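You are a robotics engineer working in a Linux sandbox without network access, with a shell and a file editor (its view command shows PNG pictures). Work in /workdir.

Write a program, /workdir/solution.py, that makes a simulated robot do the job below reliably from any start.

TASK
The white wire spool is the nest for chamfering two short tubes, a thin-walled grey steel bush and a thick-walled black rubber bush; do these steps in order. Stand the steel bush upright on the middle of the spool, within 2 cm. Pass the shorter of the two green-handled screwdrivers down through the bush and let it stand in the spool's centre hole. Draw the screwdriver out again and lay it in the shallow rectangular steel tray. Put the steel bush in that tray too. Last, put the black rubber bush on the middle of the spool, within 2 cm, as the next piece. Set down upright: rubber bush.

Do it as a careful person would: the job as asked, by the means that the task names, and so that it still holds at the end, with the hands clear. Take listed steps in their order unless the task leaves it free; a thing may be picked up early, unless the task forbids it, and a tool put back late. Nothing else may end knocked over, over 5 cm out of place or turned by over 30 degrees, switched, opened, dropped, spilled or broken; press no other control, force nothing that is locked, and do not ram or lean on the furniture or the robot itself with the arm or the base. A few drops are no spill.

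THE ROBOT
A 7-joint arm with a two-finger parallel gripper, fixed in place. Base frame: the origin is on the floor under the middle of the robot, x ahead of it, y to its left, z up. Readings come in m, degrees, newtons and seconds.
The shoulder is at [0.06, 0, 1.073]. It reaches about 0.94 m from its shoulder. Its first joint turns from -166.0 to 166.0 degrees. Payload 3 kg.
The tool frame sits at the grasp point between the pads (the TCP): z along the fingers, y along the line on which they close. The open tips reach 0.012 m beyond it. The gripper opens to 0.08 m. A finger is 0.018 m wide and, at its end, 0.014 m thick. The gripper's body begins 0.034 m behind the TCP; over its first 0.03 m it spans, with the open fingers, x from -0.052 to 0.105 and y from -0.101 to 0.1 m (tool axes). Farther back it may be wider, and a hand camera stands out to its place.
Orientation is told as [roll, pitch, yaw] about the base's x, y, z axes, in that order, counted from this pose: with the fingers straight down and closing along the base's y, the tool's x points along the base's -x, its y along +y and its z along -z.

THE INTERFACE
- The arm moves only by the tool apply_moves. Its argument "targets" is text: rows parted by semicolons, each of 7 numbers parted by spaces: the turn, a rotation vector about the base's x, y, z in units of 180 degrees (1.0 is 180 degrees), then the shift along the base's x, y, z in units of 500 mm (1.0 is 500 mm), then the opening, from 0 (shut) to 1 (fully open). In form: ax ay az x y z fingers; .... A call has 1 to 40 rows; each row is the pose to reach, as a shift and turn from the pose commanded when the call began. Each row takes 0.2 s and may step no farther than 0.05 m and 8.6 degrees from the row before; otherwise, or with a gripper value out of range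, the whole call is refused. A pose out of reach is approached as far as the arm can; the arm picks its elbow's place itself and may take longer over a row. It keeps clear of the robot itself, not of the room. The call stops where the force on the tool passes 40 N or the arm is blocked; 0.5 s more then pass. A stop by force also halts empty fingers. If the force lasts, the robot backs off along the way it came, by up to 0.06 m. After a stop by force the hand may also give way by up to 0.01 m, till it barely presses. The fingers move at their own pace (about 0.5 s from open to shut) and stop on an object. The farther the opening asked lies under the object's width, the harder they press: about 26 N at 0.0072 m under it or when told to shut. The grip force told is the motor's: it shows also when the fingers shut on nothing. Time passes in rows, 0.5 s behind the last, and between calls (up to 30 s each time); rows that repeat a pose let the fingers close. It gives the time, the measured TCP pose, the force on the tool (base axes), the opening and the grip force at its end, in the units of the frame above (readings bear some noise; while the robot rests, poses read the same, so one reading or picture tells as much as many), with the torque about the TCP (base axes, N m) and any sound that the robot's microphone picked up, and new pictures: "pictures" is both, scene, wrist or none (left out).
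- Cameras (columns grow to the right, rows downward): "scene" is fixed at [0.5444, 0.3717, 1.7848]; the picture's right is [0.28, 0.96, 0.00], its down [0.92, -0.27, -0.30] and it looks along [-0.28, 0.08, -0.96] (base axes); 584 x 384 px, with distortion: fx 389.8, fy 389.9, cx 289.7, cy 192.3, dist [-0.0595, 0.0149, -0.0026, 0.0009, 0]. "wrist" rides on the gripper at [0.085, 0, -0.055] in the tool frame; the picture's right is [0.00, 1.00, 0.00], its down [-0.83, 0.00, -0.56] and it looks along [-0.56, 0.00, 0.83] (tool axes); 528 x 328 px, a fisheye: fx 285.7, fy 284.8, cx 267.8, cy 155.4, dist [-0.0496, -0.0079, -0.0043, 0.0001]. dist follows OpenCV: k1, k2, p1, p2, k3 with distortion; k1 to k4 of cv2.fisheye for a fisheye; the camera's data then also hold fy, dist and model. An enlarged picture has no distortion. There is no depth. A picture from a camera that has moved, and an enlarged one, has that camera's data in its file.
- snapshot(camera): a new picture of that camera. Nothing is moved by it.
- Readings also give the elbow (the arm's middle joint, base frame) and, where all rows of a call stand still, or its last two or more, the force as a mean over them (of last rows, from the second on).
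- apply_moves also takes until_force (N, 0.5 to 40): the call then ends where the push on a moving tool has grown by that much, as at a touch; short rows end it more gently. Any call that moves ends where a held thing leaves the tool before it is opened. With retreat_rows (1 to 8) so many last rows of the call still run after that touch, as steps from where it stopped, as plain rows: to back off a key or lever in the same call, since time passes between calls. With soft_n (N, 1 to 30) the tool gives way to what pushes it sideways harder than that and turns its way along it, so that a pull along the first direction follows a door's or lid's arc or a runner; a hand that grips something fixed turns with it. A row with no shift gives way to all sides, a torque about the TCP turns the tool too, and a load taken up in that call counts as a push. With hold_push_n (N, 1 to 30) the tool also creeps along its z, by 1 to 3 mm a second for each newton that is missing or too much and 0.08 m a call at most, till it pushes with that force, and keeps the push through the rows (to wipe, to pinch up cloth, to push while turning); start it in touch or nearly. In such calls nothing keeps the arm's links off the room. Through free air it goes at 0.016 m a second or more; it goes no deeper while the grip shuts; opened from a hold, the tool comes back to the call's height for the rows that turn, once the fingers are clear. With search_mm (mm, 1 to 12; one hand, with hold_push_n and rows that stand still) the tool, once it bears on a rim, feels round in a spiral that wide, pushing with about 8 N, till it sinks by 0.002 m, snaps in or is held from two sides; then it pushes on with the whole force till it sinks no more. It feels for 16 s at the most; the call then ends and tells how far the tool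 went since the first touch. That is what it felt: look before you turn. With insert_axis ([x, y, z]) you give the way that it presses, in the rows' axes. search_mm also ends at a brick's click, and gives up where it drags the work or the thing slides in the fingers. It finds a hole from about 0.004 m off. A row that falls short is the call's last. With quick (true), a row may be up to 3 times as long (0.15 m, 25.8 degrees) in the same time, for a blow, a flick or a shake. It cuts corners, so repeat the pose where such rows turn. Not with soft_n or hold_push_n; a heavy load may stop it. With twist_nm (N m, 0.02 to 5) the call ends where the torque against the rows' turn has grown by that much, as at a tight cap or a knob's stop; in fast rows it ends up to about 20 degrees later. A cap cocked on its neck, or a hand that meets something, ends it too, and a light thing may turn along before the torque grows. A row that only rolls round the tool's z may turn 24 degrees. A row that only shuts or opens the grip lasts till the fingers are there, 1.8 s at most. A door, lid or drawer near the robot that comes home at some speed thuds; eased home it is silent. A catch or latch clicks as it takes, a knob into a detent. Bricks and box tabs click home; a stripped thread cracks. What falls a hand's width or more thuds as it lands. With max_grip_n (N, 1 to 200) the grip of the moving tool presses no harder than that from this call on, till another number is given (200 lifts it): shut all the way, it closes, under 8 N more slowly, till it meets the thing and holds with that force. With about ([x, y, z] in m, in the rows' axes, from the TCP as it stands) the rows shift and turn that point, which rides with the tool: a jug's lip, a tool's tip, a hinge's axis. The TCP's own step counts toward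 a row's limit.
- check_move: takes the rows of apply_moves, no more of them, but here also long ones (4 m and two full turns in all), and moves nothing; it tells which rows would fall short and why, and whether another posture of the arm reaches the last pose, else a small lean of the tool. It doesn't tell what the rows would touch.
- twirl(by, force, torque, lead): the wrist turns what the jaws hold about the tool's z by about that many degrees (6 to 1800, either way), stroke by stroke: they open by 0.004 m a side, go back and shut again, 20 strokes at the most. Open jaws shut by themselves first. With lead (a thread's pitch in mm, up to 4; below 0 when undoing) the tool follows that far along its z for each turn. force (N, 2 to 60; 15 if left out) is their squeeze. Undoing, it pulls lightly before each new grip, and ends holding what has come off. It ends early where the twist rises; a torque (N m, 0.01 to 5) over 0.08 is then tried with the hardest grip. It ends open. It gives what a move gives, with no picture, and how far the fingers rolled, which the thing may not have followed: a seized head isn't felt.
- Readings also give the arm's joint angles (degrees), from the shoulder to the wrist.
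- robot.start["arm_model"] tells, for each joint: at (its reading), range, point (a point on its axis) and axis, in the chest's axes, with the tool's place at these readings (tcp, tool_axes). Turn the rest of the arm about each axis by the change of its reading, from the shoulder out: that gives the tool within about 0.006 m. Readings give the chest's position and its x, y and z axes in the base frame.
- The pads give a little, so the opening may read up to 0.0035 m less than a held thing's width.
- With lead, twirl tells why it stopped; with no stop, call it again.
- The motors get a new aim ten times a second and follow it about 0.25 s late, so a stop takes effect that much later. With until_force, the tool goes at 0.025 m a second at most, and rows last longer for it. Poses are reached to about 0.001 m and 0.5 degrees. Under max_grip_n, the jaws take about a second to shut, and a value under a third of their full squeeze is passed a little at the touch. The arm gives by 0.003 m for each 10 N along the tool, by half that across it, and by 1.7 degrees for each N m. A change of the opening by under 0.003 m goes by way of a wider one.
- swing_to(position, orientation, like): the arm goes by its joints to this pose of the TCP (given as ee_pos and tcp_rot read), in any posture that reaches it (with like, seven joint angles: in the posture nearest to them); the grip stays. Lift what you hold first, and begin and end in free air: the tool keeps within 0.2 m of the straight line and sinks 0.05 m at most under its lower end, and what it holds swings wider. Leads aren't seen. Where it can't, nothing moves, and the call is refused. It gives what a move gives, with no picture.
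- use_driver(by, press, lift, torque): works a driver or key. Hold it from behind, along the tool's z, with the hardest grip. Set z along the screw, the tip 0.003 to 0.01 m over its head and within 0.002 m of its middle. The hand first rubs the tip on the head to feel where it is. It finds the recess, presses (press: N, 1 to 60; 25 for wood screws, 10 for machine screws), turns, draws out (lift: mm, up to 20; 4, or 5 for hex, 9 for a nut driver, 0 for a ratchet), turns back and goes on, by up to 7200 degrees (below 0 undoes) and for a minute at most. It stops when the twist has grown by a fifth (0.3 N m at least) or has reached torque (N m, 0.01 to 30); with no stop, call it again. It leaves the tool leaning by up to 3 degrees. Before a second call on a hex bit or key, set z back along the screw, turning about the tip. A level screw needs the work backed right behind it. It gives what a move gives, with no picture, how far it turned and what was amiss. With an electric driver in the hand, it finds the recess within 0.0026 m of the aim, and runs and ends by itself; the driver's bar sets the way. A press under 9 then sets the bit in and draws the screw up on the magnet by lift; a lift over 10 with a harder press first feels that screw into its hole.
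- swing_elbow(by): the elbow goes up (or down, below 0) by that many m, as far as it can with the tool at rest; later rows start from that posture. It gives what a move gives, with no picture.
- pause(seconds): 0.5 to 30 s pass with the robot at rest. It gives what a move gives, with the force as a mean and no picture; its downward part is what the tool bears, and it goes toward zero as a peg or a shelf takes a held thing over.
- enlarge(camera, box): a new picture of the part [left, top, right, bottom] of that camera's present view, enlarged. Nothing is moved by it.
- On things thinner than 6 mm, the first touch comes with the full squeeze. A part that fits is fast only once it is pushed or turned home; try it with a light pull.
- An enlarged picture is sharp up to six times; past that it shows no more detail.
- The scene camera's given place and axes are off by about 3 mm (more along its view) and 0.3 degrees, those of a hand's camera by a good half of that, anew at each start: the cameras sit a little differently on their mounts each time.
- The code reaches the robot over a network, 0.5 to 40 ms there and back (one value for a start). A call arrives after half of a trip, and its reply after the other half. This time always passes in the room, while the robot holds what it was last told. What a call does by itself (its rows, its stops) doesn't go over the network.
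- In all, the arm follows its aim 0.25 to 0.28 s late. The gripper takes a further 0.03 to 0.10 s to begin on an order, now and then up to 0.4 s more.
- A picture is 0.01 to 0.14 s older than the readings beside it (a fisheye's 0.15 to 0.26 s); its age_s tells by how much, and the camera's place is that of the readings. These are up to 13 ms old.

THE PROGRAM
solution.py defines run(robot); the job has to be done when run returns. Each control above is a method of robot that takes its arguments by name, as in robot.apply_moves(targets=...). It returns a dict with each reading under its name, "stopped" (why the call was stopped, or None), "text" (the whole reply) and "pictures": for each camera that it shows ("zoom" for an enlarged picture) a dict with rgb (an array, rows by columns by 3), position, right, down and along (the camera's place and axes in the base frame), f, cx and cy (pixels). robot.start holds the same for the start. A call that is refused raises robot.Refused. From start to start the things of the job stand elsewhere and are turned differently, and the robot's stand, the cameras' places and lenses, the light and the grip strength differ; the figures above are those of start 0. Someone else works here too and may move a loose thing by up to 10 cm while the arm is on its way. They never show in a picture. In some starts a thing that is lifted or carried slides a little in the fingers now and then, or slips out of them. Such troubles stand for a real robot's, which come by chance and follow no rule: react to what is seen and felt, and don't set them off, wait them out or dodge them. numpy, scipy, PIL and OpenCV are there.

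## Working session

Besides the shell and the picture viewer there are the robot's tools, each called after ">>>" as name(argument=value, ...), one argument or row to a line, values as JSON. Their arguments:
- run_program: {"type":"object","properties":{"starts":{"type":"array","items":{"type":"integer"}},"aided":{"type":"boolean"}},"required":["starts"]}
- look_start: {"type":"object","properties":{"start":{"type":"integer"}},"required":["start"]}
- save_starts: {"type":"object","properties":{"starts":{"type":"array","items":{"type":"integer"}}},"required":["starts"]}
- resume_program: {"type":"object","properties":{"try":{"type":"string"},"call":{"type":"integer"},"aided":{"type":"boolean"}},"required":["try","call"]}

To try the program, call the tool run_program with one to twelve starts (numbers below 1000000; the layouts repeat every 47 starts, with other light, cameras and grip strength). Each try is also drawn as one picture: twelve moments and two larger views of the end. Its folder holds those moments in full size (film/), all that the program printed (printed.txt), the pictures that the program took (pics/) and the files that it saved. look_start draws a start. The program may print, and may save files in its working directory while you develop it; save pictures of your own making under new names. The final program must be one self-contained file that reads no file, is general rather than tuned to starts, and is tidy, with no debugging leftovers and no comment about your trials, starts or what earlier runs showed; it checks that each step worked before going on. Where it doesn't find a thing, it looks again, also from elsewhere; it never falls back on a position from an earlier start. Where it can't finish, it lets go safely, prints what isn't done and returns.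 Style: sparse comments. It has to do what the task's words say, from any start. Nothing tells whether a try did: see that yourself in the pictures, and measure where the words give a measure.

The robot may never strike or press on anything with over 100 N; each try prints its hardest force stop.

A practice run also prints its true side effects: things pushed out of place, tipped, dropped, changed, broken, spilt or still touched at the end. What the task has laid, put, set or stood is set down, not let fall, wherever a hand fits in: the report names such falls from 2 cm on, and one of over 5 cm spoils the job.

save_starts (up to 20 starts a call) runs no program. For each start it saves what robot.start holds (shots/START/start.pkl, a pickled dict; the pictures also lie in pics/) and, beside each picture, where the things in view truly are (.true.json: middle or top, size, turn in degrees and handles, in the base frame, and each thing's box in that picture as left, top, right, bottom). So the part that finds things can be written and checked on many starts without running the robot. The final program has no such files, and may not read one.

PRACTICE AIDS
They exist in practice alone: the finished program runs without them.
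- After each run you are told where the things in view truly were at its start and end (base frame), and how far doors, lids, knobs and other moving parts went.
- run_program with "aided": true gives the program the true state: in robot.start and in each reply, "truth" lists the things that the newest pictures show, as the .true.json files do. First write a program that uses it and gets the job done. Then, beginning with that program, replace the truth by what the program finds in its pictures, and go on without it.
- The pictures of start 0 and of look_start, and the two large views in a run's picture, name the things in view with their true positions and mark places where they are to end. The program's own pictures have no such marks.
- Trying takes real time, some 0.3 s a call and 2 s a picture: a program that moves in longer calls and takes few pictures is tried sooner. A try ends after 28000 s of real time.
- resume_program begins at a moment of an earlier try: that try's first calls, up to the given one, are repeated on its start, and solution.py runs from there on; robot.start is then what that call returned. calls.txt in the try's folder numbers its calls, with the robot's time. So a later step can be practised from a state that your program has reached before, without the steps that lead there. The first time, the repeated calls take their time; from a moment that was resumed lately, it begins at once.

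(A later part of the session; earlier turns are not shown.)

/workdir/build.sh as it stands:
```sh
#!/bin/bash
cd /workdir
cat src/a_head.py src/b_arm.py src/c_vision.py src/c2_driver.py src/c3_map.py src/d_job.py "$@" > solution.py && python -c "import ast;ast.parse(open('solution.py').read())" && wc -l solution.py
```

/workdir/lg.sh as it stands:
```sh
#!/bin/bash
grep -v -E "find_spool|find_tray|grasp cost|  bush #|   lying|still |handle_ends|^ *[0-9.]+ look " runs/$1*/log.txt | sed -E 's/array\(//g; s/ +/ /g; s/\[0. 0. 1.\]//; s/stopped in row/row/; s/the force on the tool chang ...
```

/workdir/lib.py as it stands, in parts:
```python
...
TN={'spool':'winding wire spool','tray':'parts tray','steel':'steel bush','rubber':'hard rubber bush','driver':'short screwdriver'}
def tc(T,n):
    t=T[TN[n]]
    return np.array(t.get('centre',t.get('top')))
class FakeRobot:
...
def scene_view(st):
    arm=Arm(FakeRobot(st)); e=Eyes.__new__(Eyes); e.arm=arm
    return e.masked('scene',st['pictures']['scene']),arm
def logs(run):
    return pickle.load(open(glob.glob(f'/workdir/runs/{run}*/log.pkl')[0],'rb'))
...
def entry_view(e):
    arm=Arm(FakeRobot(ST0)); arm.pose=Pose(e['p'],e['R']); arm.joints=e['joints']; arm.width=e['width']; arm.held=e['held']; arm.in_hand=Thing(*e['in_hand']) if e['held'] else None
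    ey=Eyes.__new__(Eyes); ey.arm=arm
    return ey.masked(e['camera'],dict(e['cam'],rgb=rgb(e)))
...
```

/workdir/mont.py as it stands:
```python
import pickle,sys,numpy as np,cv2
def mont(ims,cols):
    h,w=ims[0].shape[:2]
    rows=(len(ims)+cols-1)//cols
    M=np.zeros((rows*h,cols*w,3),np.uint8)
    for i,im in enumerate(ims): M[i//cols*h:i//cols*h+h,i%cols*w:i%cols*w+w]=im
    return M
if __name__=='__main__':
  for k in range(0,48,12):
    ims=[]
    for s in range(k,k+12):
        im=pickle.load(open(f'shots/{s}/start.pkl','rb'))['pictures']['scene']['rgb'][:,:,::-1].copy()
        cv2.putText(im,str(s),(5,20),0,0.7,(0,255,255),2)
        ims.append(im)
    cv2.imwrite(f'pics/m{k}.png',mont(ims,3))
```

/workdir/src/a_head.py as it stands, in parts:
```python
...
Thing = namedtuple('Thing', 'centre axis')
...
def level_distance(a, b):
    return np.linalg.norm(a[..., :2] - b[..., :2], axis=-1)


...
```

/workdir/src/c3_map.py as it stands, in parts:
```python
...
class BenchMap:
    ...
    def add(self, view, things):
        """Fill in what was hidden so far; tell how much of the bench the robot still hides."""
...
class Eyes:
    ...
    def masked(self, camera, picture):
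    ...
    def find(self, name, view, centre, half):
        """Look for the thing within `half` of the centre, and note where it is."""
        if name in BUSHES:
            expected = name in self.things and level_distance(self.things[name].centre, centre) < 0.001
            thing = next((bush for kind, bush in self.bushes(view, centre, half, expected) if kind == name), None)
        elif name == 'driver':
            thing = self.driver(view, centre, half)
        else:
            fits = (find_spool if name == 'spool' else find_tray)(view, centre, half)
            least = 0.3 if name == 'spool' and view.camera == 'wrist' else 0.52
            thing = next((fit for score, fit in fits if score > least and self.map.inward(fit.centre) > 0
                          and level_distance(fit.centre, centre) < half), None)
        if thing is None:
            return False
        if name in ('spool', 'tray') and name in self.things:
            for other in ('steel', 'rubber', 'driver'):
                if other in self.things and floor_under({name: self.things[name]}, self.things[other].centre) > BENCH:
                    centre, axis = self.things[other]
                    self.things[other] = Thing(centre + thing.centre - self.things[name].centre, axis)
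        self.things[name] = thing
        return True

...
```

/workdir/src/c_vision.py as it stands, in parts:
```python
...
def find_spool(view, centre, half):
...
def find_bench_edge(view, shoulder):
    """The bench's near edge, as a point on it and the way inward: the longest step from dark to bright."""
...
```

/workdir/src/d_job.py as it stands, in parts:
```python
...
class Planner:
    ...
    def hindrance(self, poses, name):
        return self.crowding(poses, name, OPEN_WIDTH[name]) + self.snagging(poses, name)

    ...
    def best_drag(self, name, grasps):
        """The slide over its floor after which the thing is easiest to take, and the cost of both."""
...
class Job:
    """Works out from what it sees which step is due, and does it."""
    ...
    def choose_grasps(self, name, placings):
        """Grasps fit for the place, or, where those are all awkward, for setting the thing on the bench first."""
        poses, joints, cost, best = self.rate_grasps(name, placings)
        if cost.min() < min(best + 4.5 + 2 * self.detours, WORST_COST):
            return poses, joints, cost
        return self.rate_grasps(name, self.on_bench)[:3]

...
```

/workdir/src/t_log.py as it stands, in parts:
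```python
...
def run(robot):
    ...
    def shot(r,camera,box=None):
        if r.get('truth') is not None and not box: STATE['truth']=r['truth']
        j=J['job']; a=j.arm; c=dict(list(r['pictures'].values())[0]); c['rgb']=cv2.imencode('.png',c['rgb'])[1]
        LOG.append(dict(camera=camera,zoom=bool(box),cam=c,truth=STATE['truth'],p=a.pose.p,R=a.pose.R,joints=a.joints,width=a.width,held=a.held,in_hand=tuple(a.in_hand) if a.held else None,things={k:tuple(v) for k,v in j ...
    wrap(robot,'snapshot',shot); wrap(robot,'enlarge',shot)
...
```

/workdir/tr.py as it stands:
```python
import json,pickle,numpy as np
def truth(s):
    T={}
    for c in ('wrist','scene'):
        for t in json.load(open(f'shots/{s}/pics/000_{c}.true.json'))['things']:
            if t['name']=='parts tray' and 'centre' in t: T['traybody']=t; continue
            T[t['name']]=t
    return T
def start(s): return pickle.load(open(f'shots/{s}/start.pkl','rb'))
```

View /workdir/pics/a.png

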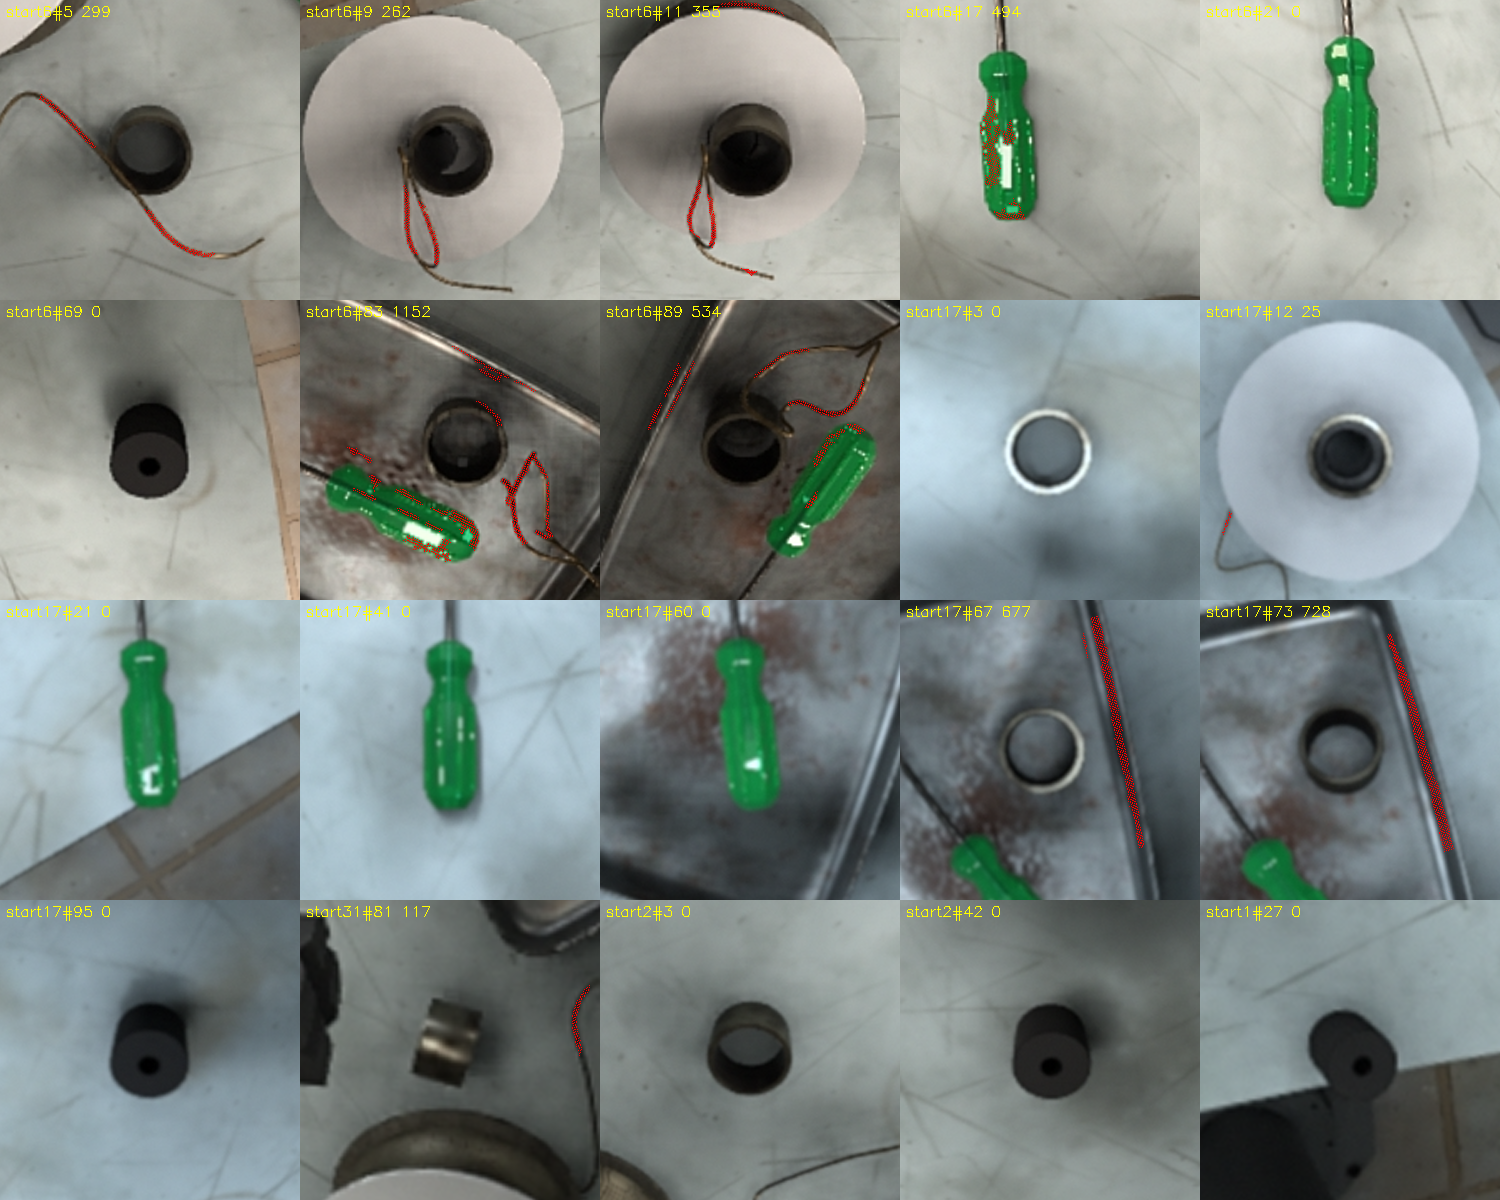

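```bash
cd /workdir && sed -i 's/ey=Eyes.__new__(Eyes); ey.arm=arm/ey=Eyes.__new__(Eyes); ey.arm=arm; ey.mount_error=e.get("mount",np.zeros(3))/' lib.py && sed -i 's/LOG.append(dict(camera=camera,/LOG.append(dict(mount=j.eyes.mount_error.copy(),camera=camera,/' src/t_log.py && ./build.sh src/t_log.py && python t7.py 009_start1 010_start17 010_start2 010_start31 010_start6 > /tmp/t7.txt; grep -v '\[\]' /tmp/t7.txt | tail -16; echo; grep '\[\]' /tmp/t7.txt | head -12; grep -E "rubber (True|False) \['steel|steel (True|False) \['rubber" /tmp/t7.txt
```

```text
1721 solution.py
0.41 010_start17 13 steel True ['steel'] [-0.81  -1.181  0.   ] 0.25s
0.40 010_start6 84 steel True ['steel'] [-1.349 -0.805  0.   ] 0.24s
0.39 010_start17 110 steel True ['steel'] [0.705 1.53  0.   ] 0.27s
0.39 010_start17 133 steel True ['steel'] [1.73  0.455 0.   ] 0.26s
0.38 010_start17 136 steel True ['steel'] [1.53  0.455 0.   ] 0.27s
0.38 010_start17 151 steel True ['steel'] [2.53  0.255 0.   ] 0.28s
0.38 010_start17 140 steel True ['steel'] [ 1.13  -0.745  0.   ] 0.24s
0.35 010_start17 127 steel True ['steel'] [0.73  1.655 0.   ] 0.27s
0.35 010_start6 90 steel True ['steel'] [-1.749  0.795  0.   ] 0.25s
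0.35 010_start2 57 steel True ['steel'] [1.699 0.99  0.   ] 0.22s
0.31 010_start17 74 steel True ['steel'] [ 0.404 -1.125  0.   ] 0.26s
0.31 010_start17 157 steel True ['steel'] [ 0.53  -0.945  0.   ] 0.27s
0.29 010_start17 152 steel True ['steel'] [10.53  -2.545  0.   ] 0.28s
0.25 010_start17 122 steel True ['steel'] [11.705  1.13   0.   ] 0.24s
0.23 010_start31 60 steel False ['steel'] [ 1.92  -0.858  0.8  ] 0.24s
0.18 010_start6 93 steel False ['steel'] [-4.749 -6.405  5.8  ] 0.20s

0.22 009_start1 12 steel False [] None 0.28s
0.19 010_start17 134 steel True [] None 0.26s
0.17 010_start31 61 steel True [] None 0.21s
0.16 010_start31 62 steel True [] None 0.21s
0.16 009_start1 24 steel True [] None 0.29s
0.15 010_start31 70 steel False [] None 0.23s
0.15 010_start31 71 steel False [] None 0.20s
0.15 009_start1 21 steel False [] None 0.29s
0.14 010_start6 1 steel False [] None 0.18s
0.14 010_start6 91 steel False [] None 0.20s
0.14 010_start17 117 steel False [] None 0.24s
0.14 010_start17 175 steel False [] None 0.24s
```

View /workdir/pics/a.png

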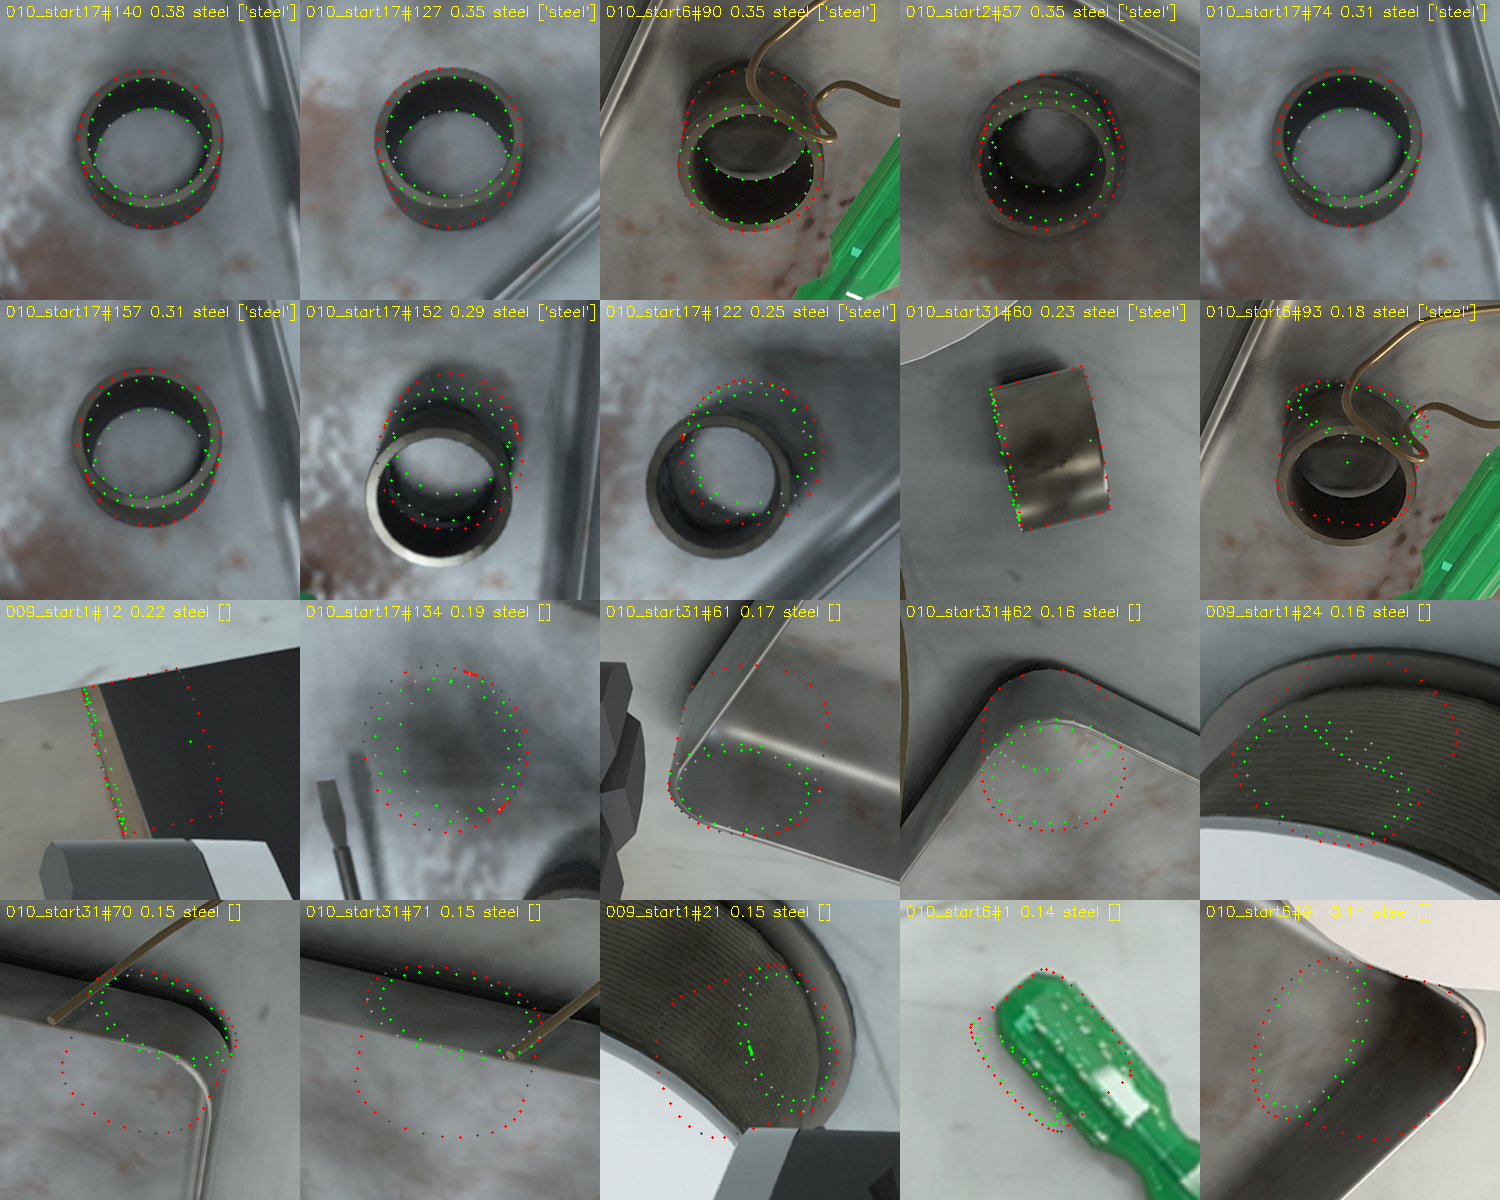

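```bash
cd /workdir && cat > t18.py <<'EOF'
from lib import *
o=[]
for s in range(0,60):
    st=start(s); v,arm=scene_view(st); T=truth(s)
    if TN['spool'] not in T: continue
    ed=find_bench_edge(v,arm.kinematics.shoulder)
    r=find_spool(v,ed.centre+0.3*ed.axis,0.7); c=tc(T,'spool')
    good=[x[0] for x in r if level_distance(x[1].centre,c)<0.02]; bad=[x[0] for x in r if level_distance(x[1].centre,c)>=0.02]
    o.append((s,round(float(max(good,default=0)),2),round(float(max(bad,default=0)),2)))
print(sorted(o,key=lambda x:x[1])[:8]); print(sorted(o,key=lambda x:-x[2])[:8])
EOF
python t18.py
cat > t19.py <<'EOF'
from lib import *
def offline(s,e=None):
    st=start(s); rb=FakeRobot(st); j=Job(rb); T=truth(s)
    if e: j.things.update({k:Thing(*x) for k,x in e['things'].items()})
    v=j.eyes.masked('scene',st['pictures']['scene']); j.eyes.map.add(v,j.things)
    return j
if __name__=='__main__':
    L=logs('010_start31'); j=offline(31,L[100]); print(j.things)
    t0=time.time(); poses,joints,cost=j.choose_grasps('steel',j.in_tray); print(time.time()-t0,len(poses),cost.min())
    g=[poses[i] for i in np.flatnonzero(np.isfinite(cost))]
    print(j.plan.hindrance(g,'steel').min()); t0=time.time(); print(j.plan.best_drag('steel',g[::len(g)//60+1]),time.time()-t0)
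EOF
python t19.py
```

```text
[(45, 0.82, 0.32), (37, 0.87, 0.17), (39, 0.87, 0.29), (16, 0.89, 0.02), (28, 0.89, -0.06), (57, 0.89, 0.36), (0, 0.9, -0.12), (4, 0.9, 0.37)]
[(12, 0.91, 0.54), (30, 0.93, 0.47), (47, 0.9, 0.47), (46, 0.91, 0.46), (49, 0.97, 0.45), (48, 0.93, 0.44), (52, 0.92, 0.43), (41, 0.91, 0.41)]
{'spool': Thing(centre=array([0.432, 0.437, 0.815]), axis=array([0., 0., 1.])), 'tray': Thing(centre=array([0.4  , 0.695, 0.785]), axis=array([-0.721,  0.693,  0.   ])), 'rubber': Thing(centre=array([0.593, 0.383, 0.773]), axis=array([0., 0., 1.])), 'steel': Thing(centre=array([0.408, 0.526, 0.776]), axis=array([ 1.   , -0.017,  0.   ])), 'driver': Thing(centre=array([0.364, 0.71 , 0.774]), axis=array([ 0.945, -0.326,  0.   ]))}
2.0615832805633545 24 23.359777390352242
19.922441321976546
(array([-0.06,  0.  ,  0.  ]), np.float64(0.96980962574797)) 0.13434600830078125
```

```bash
cd /workdir && sed -i "s/least = 0.3 if name == 'spool' and view.camera == 'wrist' else 0.52/least = 0.52 if name == 'tray' else 0.62 if view.camera == 'scene' else 0.33/" src/c3_map.py && ./build.sh src/t_log.py && python -m pyflakes solution.py 2>&1 | head
```

```text
1721 solution.py
python3.13: No module named pyflakes
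```

>>> run_program(
  starts=[6,31,17,15,30,38],
  aided=true,
)

```text
start 6: the program ran to its end; ended at 414 s after 306 calls; force stops 0; side effects: none; picture: runs/011_start6/film.png
truly, at the start (base frame, m): steel bush middle [0.303, 0.552, 0.77], turned -35.0 degrees; winding wire spool middle [0.257, 0.445, 0.787], turned -168.0 degrees; short screwdriver middle [0.215, 0.607, 0.77], turned 78.0 degrees; parts tray top [0.539, 0.629, 0.764], turned 47.0 degrees; hard rubber bush middle [0.472, 0.22, 0.773], turned -156.0 degrees
truly, at the end (base frame, m): steel bush middle [0.256, 0.445, 0.825], turned -55.0 degrees; winding wire spool middle [0.257, 0.445, 0.787], turned -168.0 degrees; short screwdriver middle [0.228, 0.65, 0.77], turned 0.0 degrees; parts tray top [0.539, 0.629, 0.764], turned 47.0 degrees; hard rubber bush middle [0.472, 0.22, 0.773], turned -156.0 degrees; winding wire middle [0.316, 0.535, 0.777]; grey fan top cover middle [0.202, 0.94, 0.833], turned 175.0 degrees; grey fan stator middle [0.202, 0.94, 0.853], turned 175.0 degrees; grey fan bottom cover middle [0.202, 0.94, 0.794], turned 175.0 degrees; notebook middle [0.199, 0.989, 0.768], turned 95.0 degrees; combination pliers middle [0.309, 0.965, 0.767], turned -99.0 degrees; combination pliers handle middle [0.327, 0.974, 0.767], turned to 0.0 degrees (shut 0.0, open 32.0); parts tray middle [0.539, 0.629, 0.772], turned 47.0 degrees; hexagonal pot middle [0.444, 0.96, 0.78], turned 141.0 degrees; thin screwdriver middle [0.491, 0.882, 0.766], turned -98.0 degrees; pin punch middle [0.29, 1.068, 0.764], turned -92.0 degrees
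truly, parts that move: combination pliers handle turns from 0 (shut) to 32 (open) degrees: 0 at the start, 0 to 0 on the way, 0 at the end
the steel bush slipped out of the fingers; trying again
the screwdriver did not go through the bush into the hole; trying again
nothing bore the short screwdriver where it was to be set down; trying again
nothing bore the short screwdriver where it was to be set down; trying again
nothing bore the short screwdriver where it was to be set down; trying again
nothing bore the short screwdriver where it was to be set down; trying again
nothing bore the short screwdriver where it was to be set down; trying again
nothing bore the short screwdriver where it was to be set down; trying again
nothing bore the short screwdriver where it was to be set down; trying again
nothing bore the short screwdriver where it was to be set down; trying again
nothing bore the short screwdriver where it was to be set down; trying again
nothing bore the short screwdriver where it was to be set down; trying again
nothing bore the short screwdriver where it was to be set down
Not done: lay the screwdriver in the tray.
Not done: put the steel bush in the tray.
Not done: stand the rubber bush on the spool.

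start 31: the program ran to its end; ended at 236 s after 174 calls; force stops 0; side effects: none; picture: runs/011_start31/film.png
truly, at the start (base frame, m): steel bush middle [0.122, 0.781, 0.77], turned -16.0 degrees; winding wire spool middle [0.431, 0.437, 0.788], turned 170.0 degrees; short screwdriver middle [0.067, 0.612, 0.77], turned 171.0 degrees; parts tray top [0.403, 0.7, 0.764], turned -45.0 degrees; hard rubber bush middle [0.591, 0.386, 0.773], turned 54.0 degrees; winding wire middle [0.469, 0.495, 0.768]; parts tray middle [0.403, 0.7, 0.772], turned -45.0 degrees
truly, at the end (base frame, m): steel bush middle [0.402, 0.649, 0.774], turned -136.0 degrees; winding wire spool middle [0.431, 0.437, 0.788], turned 170.0 degrees; short screwdriver middle [0.403, 0.7, 0.774], turned -20.0 degrees; parts tray top [0.403, 0.7, 0.764], turned -45.0 degrees; hard rubber bush middle [0.43, 0.438, 0.829], turned 83.0 degrees; parts tray middle [0.403, 0.7, 0.772], turned -45.0 degrees; winding wire middle [0.469, 0.495, 0.768]; thin screwdriver middle [0.456, 0.917, 0.766], turned -98.0 degrees; slot insulating paper middle [0.68, 0.734, 0.76], its own corners [[0.723, 0.756, 0.76], [0.65, 0.771, 0.76], [0.637, 0.712, 0.76], [0.711, 0.697, 0.76]], 100% lying open; finned motor housing middle [0.655, 0.888, 0.827], turned 135.0 degrees; hexagonal pot middle [0.409, 0.996, 0.78], turned 141.0 degrees; plastic tub middle [0.714, 0.488, 0.803], turned 135.0 degrees; grey fan top cover middle [0.167, 0.976, 0.833], turned 175.0 degrees; combination pliers handle middle [0.291, 1.009, 0.767], turned to 0.0 degrees (shut 0.0, open 32.0); grey fan stator middle [0.167, 0.976, 0.853], turned 175.0 degrees; combination pliers middle [0.274, 1.0, 0.767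], turned -99.0 degrees
truly, parts that move: combination pliers handle turns from 0 (shut) to 32 (open) degrees: 0 at the start, 0 to 0 on the way, 0 at the end; tare key slides from 0 (shut) to 2 (open) mm: -0 at the start, -0 to -0 on the way, -0 at the end

start 17: the program ran to its end; ended at 284 s after 186 calls; force stops 0; side effects: none; picture: runs/011_start17/film.png
truly, at the start (base frame, m): steel bush middle [0.057, 0.875, 0.77], turned 179.0 degrees; winding wire spool middle [0.326, 0.486, 0.787], turned -137.0 degrees; short screwdriver middle [0.026, 0.738, 0.77], turned 19.0 degrees; parts tray top [0.505, 0.723, 0.764], turned -3.0 degrees; hard rubber bush middle [0.559, 0.486, 0.773], turned 5.0 degrees
truly, at the end (base frame, m): steel bush middle [0.325, 0.486, 0.825], turned 58.0 degrees; winding wire spool middle [0.326, 0.486, 0.787], turned -137.0 degrees; short screwdriver middle [0.08, 0.809, 0.77], turned 31.0 degrees; parts tray top [0.505, 0.723, 0.764], turned -3.0 degrees; hard rubber bush middle [0.559, 0.486, 0.773], turned 5.0 degrees; grey fan top cover middle [0.167, 1.047, 0.833], turned 175.0 degrees; grey fan stator middle [0.167, 1.047, 0.853], turned 175.0 degrees; grey fan bottom cover middle [0.167, 1.047, 0.794], turned 175.0 degrees; notebook middle [0.163, 1.095, 0.768], turned 95.0 degrees; winding wire middle [0.344, 0.594, 0.776]; combination pliers middle [0.274, 1.071, 0.767], turned -99.0 degrees; combination pliers handle middle [0.291, 1.08, 0.767], turned to 0.0 degrees (shut 0.0, open 32.0); tare key middle [-0.038, 1.175, 0.781], slid to -0.0 (shut 0.0, open 0.002); wire scale middle [0.049, 1.215, 0.777], turned 115.0 degrees
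truly, parts that move: tare key slides from 0 (shut) to 2 (open) mm: -0 at the start, -0 to -0 on the way, -0 at the end; combination pliers handle turns from 0 (shut) to 32 (open) degrees: 0 at the start, 0 to 0 on the way, 0 at the end
nothing bore the short screwdriver where it was to be set down; trying again
nothing bore the short screwdriver where it was to be set down; trying again
nothing bore the short screwdriver where it was to be set down; trying again
nothing bore the short screwdriver where it was to be set down; trying again
nothing bore the short screwdriver where it was to be set down; trying again
nothing bore the short screwdriver where it was to be set down; trying again
nothing bore the short screwdriver where it was to be set down; trying again
nothing bore the short screwdriver where it was to be set down; trying again
nothing bore the short screwdriver where it was to be set down; trying again
nothing bore the short screwdriver where it was to be set down; trying again
nothing bore the short screwdriver where it was to be set down
Not done: lay the screwdriver in the tray.
Not done: put the steel bush in the tray.
Not done: stand the rubber bush on the spool.

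start 15: the program ran to its end; ended at 515 s after 336 calls; force stops 0; side effects: none; picture: runs/011_start15/film.png
truly, at the start (base frame, m): steel bush middle [0.198, 0.754, 0.77], turned -63.0 degrees; winding wire spool middle [0.154, 0.602, 0.787], turned -143.0 degrees; short screwdriver middle [-0.008, 0.761, 0.77], turned -86.0 degrees; parts tray top [0.387, 0.699, 0.764], turned 113.0 degrees; hard rubber bush middle [0.313, 0.433, 0.773], turned -106.0 degrees; winding wire middle [0.182, 0.707, 0.776]
truly, at the end (base frame, m): steel bush middle [0.157, 0.602, 0.825], turned -77.0 degrees; winding wire spool middle [0.154, 0.602, 0.787], turned -143.0 degrees; short screwdriver middle [0.589, 0.214, 0.77], turned 90.0 degrees; parts tray top [0.387, 0.699, 0.764], turned 113.0 degrees; hard rubber bush middle [0.313, 0.433, 0.773], turned -106.0 degrees; oil can middle [0.881, 0.187, 0.853], turned 155.0 degrees; plastic tub middle [0.679, 0.523, 0.803], turned 135.0 degrees; rewound fan stator middle [0.884, 0.389, 0.837], turned -155.0 degrees; rewound fan bottom cover middle [0.884, 0.389, 0.778], turned -155.0 degrees
truly, parts that move: combination pliers handle turns from 0 (shut) to 32 (open) degrees: 0 at the start, 0 to 0 on the way, 0 at the end; tare key slides from 0 (shut) to 2 (open) mm: -0 at the start, -0 to -0 on the way, -0 at the end
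the screwdriver did not go through the bush into the hole; trying again
the screwdriver did not go through the bush into the hole; trying again
the screwdriver did not go through the bush into the hole; trying again
the screwdriver did not go through the bush into the hole; trying again
the screwdriver did not go through the bush into the hole; trying again
nothing bore the short screwdriver where it was to be set down; trying again
nothing bore the short screwdriver where it was to be set down; trying again
nothing bore the short screwdriver where it was to be set down; trying again
nothing bore the short screwdriver where it was to be set down; trying again
nothing bore the short screwdriver where it was to be set down; trying again
nothing bore the short screwdriver where it was to be set down; trying again
nothing bore the short screwdriver where it was to be set down; trying again
nothing bore the short screwdriver where it was to be set down; trying again
nothing bore the short screwdriver where it was to be set down; trying again
nothing bore the short screwdriver where it was to be set down; trying again
nothing bore the short screwdriver where it was to be set down
Not done: lay the screwdriver in the tray.
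Not done: put the steel bush in the tray.
Not done: stand the rubber bush on the spool.

start 30: the program ran to its end; ended at 356 s after 263 calls; force stops 0; side effects: none; picture: runs/011_start30/film.png
truly, at the start (base frame, m): steel bush middle [0.127, 0.54, 0.77], turned 161.0 degrees; winding wire spool middle [0.256, 0.475, 0.787], turned -90.0 degrees; short screwdriver middle [0.239, 0.679, 0.77], turned -135.0 degrees; parts tray top [0.547, 0.619, 0.764], turned -67.0 degrees; hard rubber bush middle [0.506, 0.253, 0.773], turned -114.0 degrees
truly, at the end (base frame, m): steel bush middle [0.504, 0.64, 0.774], turned 85.0 degrees; winding wire spool middle [0.256, 0.475, 0.787], turned -90.0 degrees; short screwdriver middle [0.563, 0.599, 0.774], turned 63.0 degrees; parts tray top [0.547, 0.619, 0.764], turned -67.0 degrees; hard rubber bush middle [0.254, 0.477, 0.828], turned -90.0 degrees; parts tray middle [0.547, 0.619, 0.772], turned -67.0 degrees; winding wire middle [0.271, 0.616, 0.772]; slot insulating paper middle [0.716, 0.699, 0.76], its own corners [[0.758, 0.72, 0.76], [0.685, 0.736, 0.76], [0.673, 0.677, 0.76], [0.746, 0.662, 0.76]], 100% lying open; finned motor housing middle [0.691, 0.853, 0.827], turned 135.0 degrees; thin screwdriver middle [0.491, 0.882, 0.766], turned -98.0 degrees; plastic tub middle [0.75, 0.453, 0.803], turned 135.0 degrees; leather wallet middle [0.806, 0.647, 0.774], turned 121.0 degrees; hexagonal pot middle [0.444, 0.96, 0.78], turned 141.0 degrees; combination pliers handle middle [0.327, 0.974, 0.767], turned to 0.0 degrees (shut 0.0, open 32.0); combination pliers middle [0.309, 0.965, 0.767], turned -99.0 degrees
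truly, parts that move: combination pliers handle turns from 0 (shut) to 32 (open) degrees: 0 at the start, 0 to 0 on the way, 0 at the end

start 38: the program ran to its end; ended at 299 s after 206 calls; force stops 0; side effects: none; picture: runs/011_start38/film.png
truly, at the start (base frame, m): steel bush middle [0.268, 0.429, 0.77], turned 19.0 degrees; winding wire spool middle [0.413, 0.313, 0.787], turned -56.0 degrees; short screwdriver middle [0.275, 0.538, 0.77], turned -143.0 degrees; parts tray top [0.496, 0.501, 0.764], turned -139.0 degrees; hard rubber bush middle [0.576, 0.264, 0.773], turned -45.0 degrees; winding wire middle [0.337, 0.377, 0.774]; parts tray middle [0.496, 0.501, 0.772], turned -139.0 degrees
truly, at the end (base frame, m): steel bush middle [0.414, 0.315, 0.825], turned -9.0 degrees; winding wire spool middle [0.413, 0.313, 0.787], turned -56.0 degrees; short screwdriver middle [0.262, 0.638, 0.77], turned -1.0 degrees; parts tray top [0.496, 0.501, 0.764], turned -139.0 degrees; hard rubber bush middle [0.576, 0.264, 0.773], turned -45.0 degrees; grey fan top cover middle [0.167, 0.905, 0.833], turned 175.0 degrees; grey fan stator middle [0.167, 0.905, 0.853], turned 175.0 degrees; grey fan bottom cover middle [0.167, 0.905, 0.794], turned 175.0 degrees; winding wire middle [0.341, 0.366, 0.796]; parts tray middle [0.496, 0.501, 0.772], turned -139.0 degrees; combination pliers middle [0.274, 0.929, 0.767], turned -99.0 degrees; combination pliers handle middle [0.291, 0.938, 0.767], turned to 0.0 degrees (shut 0.0, open 32.0); notebook middle [0.163, 0.954, 0.768], turned 95.0 degrees; thin screwdriver middle [0.456, 0.846, 0.766], turned -98.0 degrees; hexagonal pot middle [0.409, 0.925, 0.78], turned 141.0 degrees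; pin punch middle [0.254, 1.032, 0.764], turned -92.0 degrees
truly, parts that move: combination pliers handle turns from 0 (shut) to 32 (open) degrees: 0 at the start, 0 to 0 on the way, 0 at the end
nothing bore the short screwdriver where it was to be set down; trying again
nothing bore the short screwdriver where it was to be set down; trying again
nothing bore the short screwdriver where it was to be set down; trying again
nothing bore the short screwdriver where it was to be set down; trying again
nothing bore the short screwdriver where it was to be set down; trying again
nothing bore the short screwdriver where it was to be set down; trying again
nothing bore the short screwdriver where it was to be set down; trying again
nothing bore the short screwdriver where it was to be set down; trying again
nothing bore the short screwdriver where it was to be set down; trying again
nothing bore the short screwdriver where it was to be set down; trying again
nothing bore the short screwdriver where it was to be set down
Not done: lay the screwdriver in the tray.
Not done: put the steel bush in the tray.
Not done: stand the rubber bush on the spool.
```

```bash
cd /workdir; ./lg.sh 011_start17 | head -75; grep collar runs/011_start17/log.txt | head -20
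```

```text
 0.0 find spool #-1 True [0.326 0.482 0.815] [-0.5 -4.3] tilt 0 [0.76, 0.815]
 0.0 find tray #-1 True [0.501 0.713 0.785] [ 0.999 -0.048 0. ] [ -3.6 -10.3] tilt None None
 0.0 find driver #-1 True [-0.009 0.719 0.77 ] [0.946 0.323 0. ] [ 1.2 -6.9 0. ] tilt 0 [0.76, 0.78]
 0.0 survey ['spool', 'tray', 'steel', 'rubber', 'driver'] missing [] [('spool', [-0.5, -4.3])), ('tray', [ -3.6, -10.3])), ('steel', [ 1.5, -8.7, 0. ])), ('rubber', [-1.
 8.4 find spool #2 True [0.322 0.488 0.815] [-3.6 1.9] tilt 0 [0.76, 0.815]
 15.6 find spool #3 True [0.325 0.483 0.815] [-1. -3.] tilt 0 [0.76, 0.815]
 22.9 find spool #4 True [0.329 0.487 0.815] [2.8 0.6] tilt 0 [0.76, 0.815]
 22.9 mount [0.326 0.486] [ 2.656 -0.271 1.286] [[0.322, 0.488]), [0.325, 0.483]), [0.329, 0.487])]
 22.9 pick steel on_spool (34s)
 29.2 find steel #6 True [0.058 0.874 0.77 ]  [ 0.5 -0.7 0. ] tilt 0 [0.76, 0.78]
 32.8 find steel #8 True [0.057 0.874 0.77 ]  [-0.1 -1.1 0. ] tilt 0 [0.76, 0.78]
 40.7 lower False -0.9 mm above end
 42.3 grip 0.0313 [-4.584 -0. 5.945] [ 0.575 0. -0.818]
 44.0 put on_spool spool (66s)
 50.5 inhand steel #9 w 0.0313 [-4.584 -0. 5.945] ang -54.9 toolerr ([-0.811, 0.282, -0.814]), 'tilt', 0, [0.864, 0.884])
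 50.5 find spool #9 True [0.324 0.487 0.815] [-1.7 1. ] tilt 0 [0.76, 0.815]
 55.8 STOP row 10: force [0.3252, 0.4869, 0.8324] [0.2, 0.2, 0.1] 0.0313
 55.8 lower True 11.9 mm above end
 55.8 let_go (88s)
 62.4 find spool #10 True [0.324 0.487 0.815] [-1.9 0.9] tilt 0 [0.76, 0.815]
 62.4 find steel #11 True [0.324 0.487 0.825]  [-2.3 1. 0. ] tilt 0 [0.815, 0.835]
 62.4 pick driver in_hole (99s)
 67.6 find driver #12 True [-0.011 0.726 0.77 ] [0.943 0.332 0. ] [-1.1 0.3 0. ] tilt 0 [0.76, 0.78]
 70.7 find driver #13 True [-0.012 0.725 0.77 ] [0.944 0.331 0. ] [-1.4 -0. 0. ] tilt 0 [0.76, 0.78]
 75.0 lower False 0.1 mm above end
 76.5 grip 0.0189 [-4.646 -0. 6.022] [0.766 0. 0.643]
 78.2 stand_driver (120s)
 85.6 collar 46.0
 85.6 inhand driver #14 w 0.0189 [-4.646 -0. 6.022] ang 40.0 toolerr ([-0.739, -0.357, -0.676]), 'tilt', 90, [0.859, 0.982])
 97.2 STOP row 18: force [0.3297, 0.4916, 0.8612] [0.1, -0.2, 1.0] 0.0189
 97.2 lower True 12.9 mm above end
 97.2 collar 24.4
 97.2 let_go (153s)
 102.5 standing 0.86 [0.329 0.492 0.86 ] [-0.066 -0.069 -0.995]
 102.5 find driver #16 True [0.329 0.492 0.86 ] [-0.066 -0.069 -0.995] [3.5 3.7 0.2] tilt 89 [0.76, 0.883]
 110.0 find tray #17 True [0.504 0.724 0.785] [-0.999 0.047 0. ] [-1.1 1. ] tilt 0 [0.76, 0.785]
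 110.0 pick driver in_tray (168s)
 121.6 find spool #18 True [0.325 0.487 0.815] [-0.6 0.9] tilt 0 [0.76, 0.815]
 121.6 standing 0.82 [0.323 0.487 0.86 ] [ 0.037 -0.001 -0.999]
 121.6 find driver #18 True [0.323 0.487 0.86 ] [ 0.037 -0.001 -0.999] [1.6 1. 0.5] tilt 89 [0.76, 0.883]
 124.4 standing 0.98 [0.324 0.488 0.86 ] [ 0.027 -0.001 -1. ]
 124.4 find driver #19 True [0.324 0.488 0.86 ] [ 0.027 -0.001 -1. ] [1.7 1.6 0.5] tilt 89 [0.76, 0.883]
 128.7 lower False -0.0 mm above end
 130.3 grip 0.0198 [5.536 0. 5.314] [-0.702 0. 0.712]
 134.4 inhand driver #20 w 0.0198 [5.536 0. 5.314] ang 134.6 toolerr ([-1.345, -0.24 , -1.958]), 'tilt', 89, [0.859, 0.983])
 134.4 put in_tray tray (203s)
 139.8 inhand driver #21 w 0.0198 [5.536 0. 5.314] ang 134.6 toolerr ([-0.779, -0.856, -1.4 ]), 'tilt', 22, [0.804, 0.867])
 146.0 lower False 0.8 mm above end
 146.0 recover nothing bore the short screwdriver where it was to be set down (224s)
 151.9 find tray #22 True [0.504 0.726 0.785] [ 0.998 -0.062 0. ] [-0.6 3.1] tilt 0 [0.76, 0.785]
 151.9 put in_tray tray (238s)
 155.8 inhand driver #23 w 0.0193 [5.536 0. 5.314] ang 134.6 toolerr ([ 2.314, -0.571, 1.344]), 'tilt', 14, [0.816, 0.864])
 162.0 lower False 0.7 mm above end
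 162.0 recover nothing bore the short screwdriver where it was to be set down (257s)
 168.5 find tray #24 True [0.504 0.723 0.785] [-0.999 0.052 0. ] [-0.9 -0.3] tilt 0 [0.76, 0.785]
 168.5 put in_tray tray (270s)
 174.0 inhand driver #25 w 0.0193 [5.536 0. 5.314] ang 134.6 toolerr ([ 2.351, -0.689, 1.326]), 'tilt', 13, [0.816, 0.864])
 180.3 lower False 0.6 mm above end
 180.3 recover nothing bore the short screwdriver where it was to be set down (290s)
 186.0 find tray #26 True [0.504 0.722 0.785] [-0.999 0.052 0. ] [-1.3 -0.7] tilt 0 [0.76, 0.785]
 186.0 put in_tray tray (301s)
 191.5 inhand driver #27 w 0.0193 [5.536 0. 5.314] ang 134.6 toolerr ([ 2.433, -0.683, 1.727]), 'tilt', 13, [0.816, 0.864])
 198.7 lower False 0.2 mm above end
 198.7 recover nothing bore the short screwdriver where it was to be set down (325s)
 200.4 put on_bench None (329s)
 204.1 inhand driver #28 w 0.0193 [5.536 0. 5.314] ang 134.6 toolerr ([ 2.149, -0.692, 1.541]), 'tilt', 13, [0.811, 0.859])
 210.4 lower False 1.0 mm above end
 210.4 recover nothing bore the short screwdriver where it was to be set down (348s)
 212.2 put on_bench None (352s)
 213.5 inhand driver #29 w 0.0193 [5.536 0. 5.314] ang 134.6 toolerr ([ 2.532, -0.89 , 2.353]), 'tilt', 13, [0.812, 0.859])
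 220.7 lower False -0.1 mm above end
 220.7 recover nothing bore the short screwdriver where it was to be set down (366s)
 222.4 put on_bench None (369s)
 223.7 inhand driver #30 w 0.0193 [5.536 0. 5.314] ang 134.6 toolerr ([ 1.881, -0.596, 2.097]), 'tilt', 13, [0.813, 0.86])
 230.9 lower False 0.1 mm above end
  85.6     collar 46.0
  97.2     collar 24.4
```

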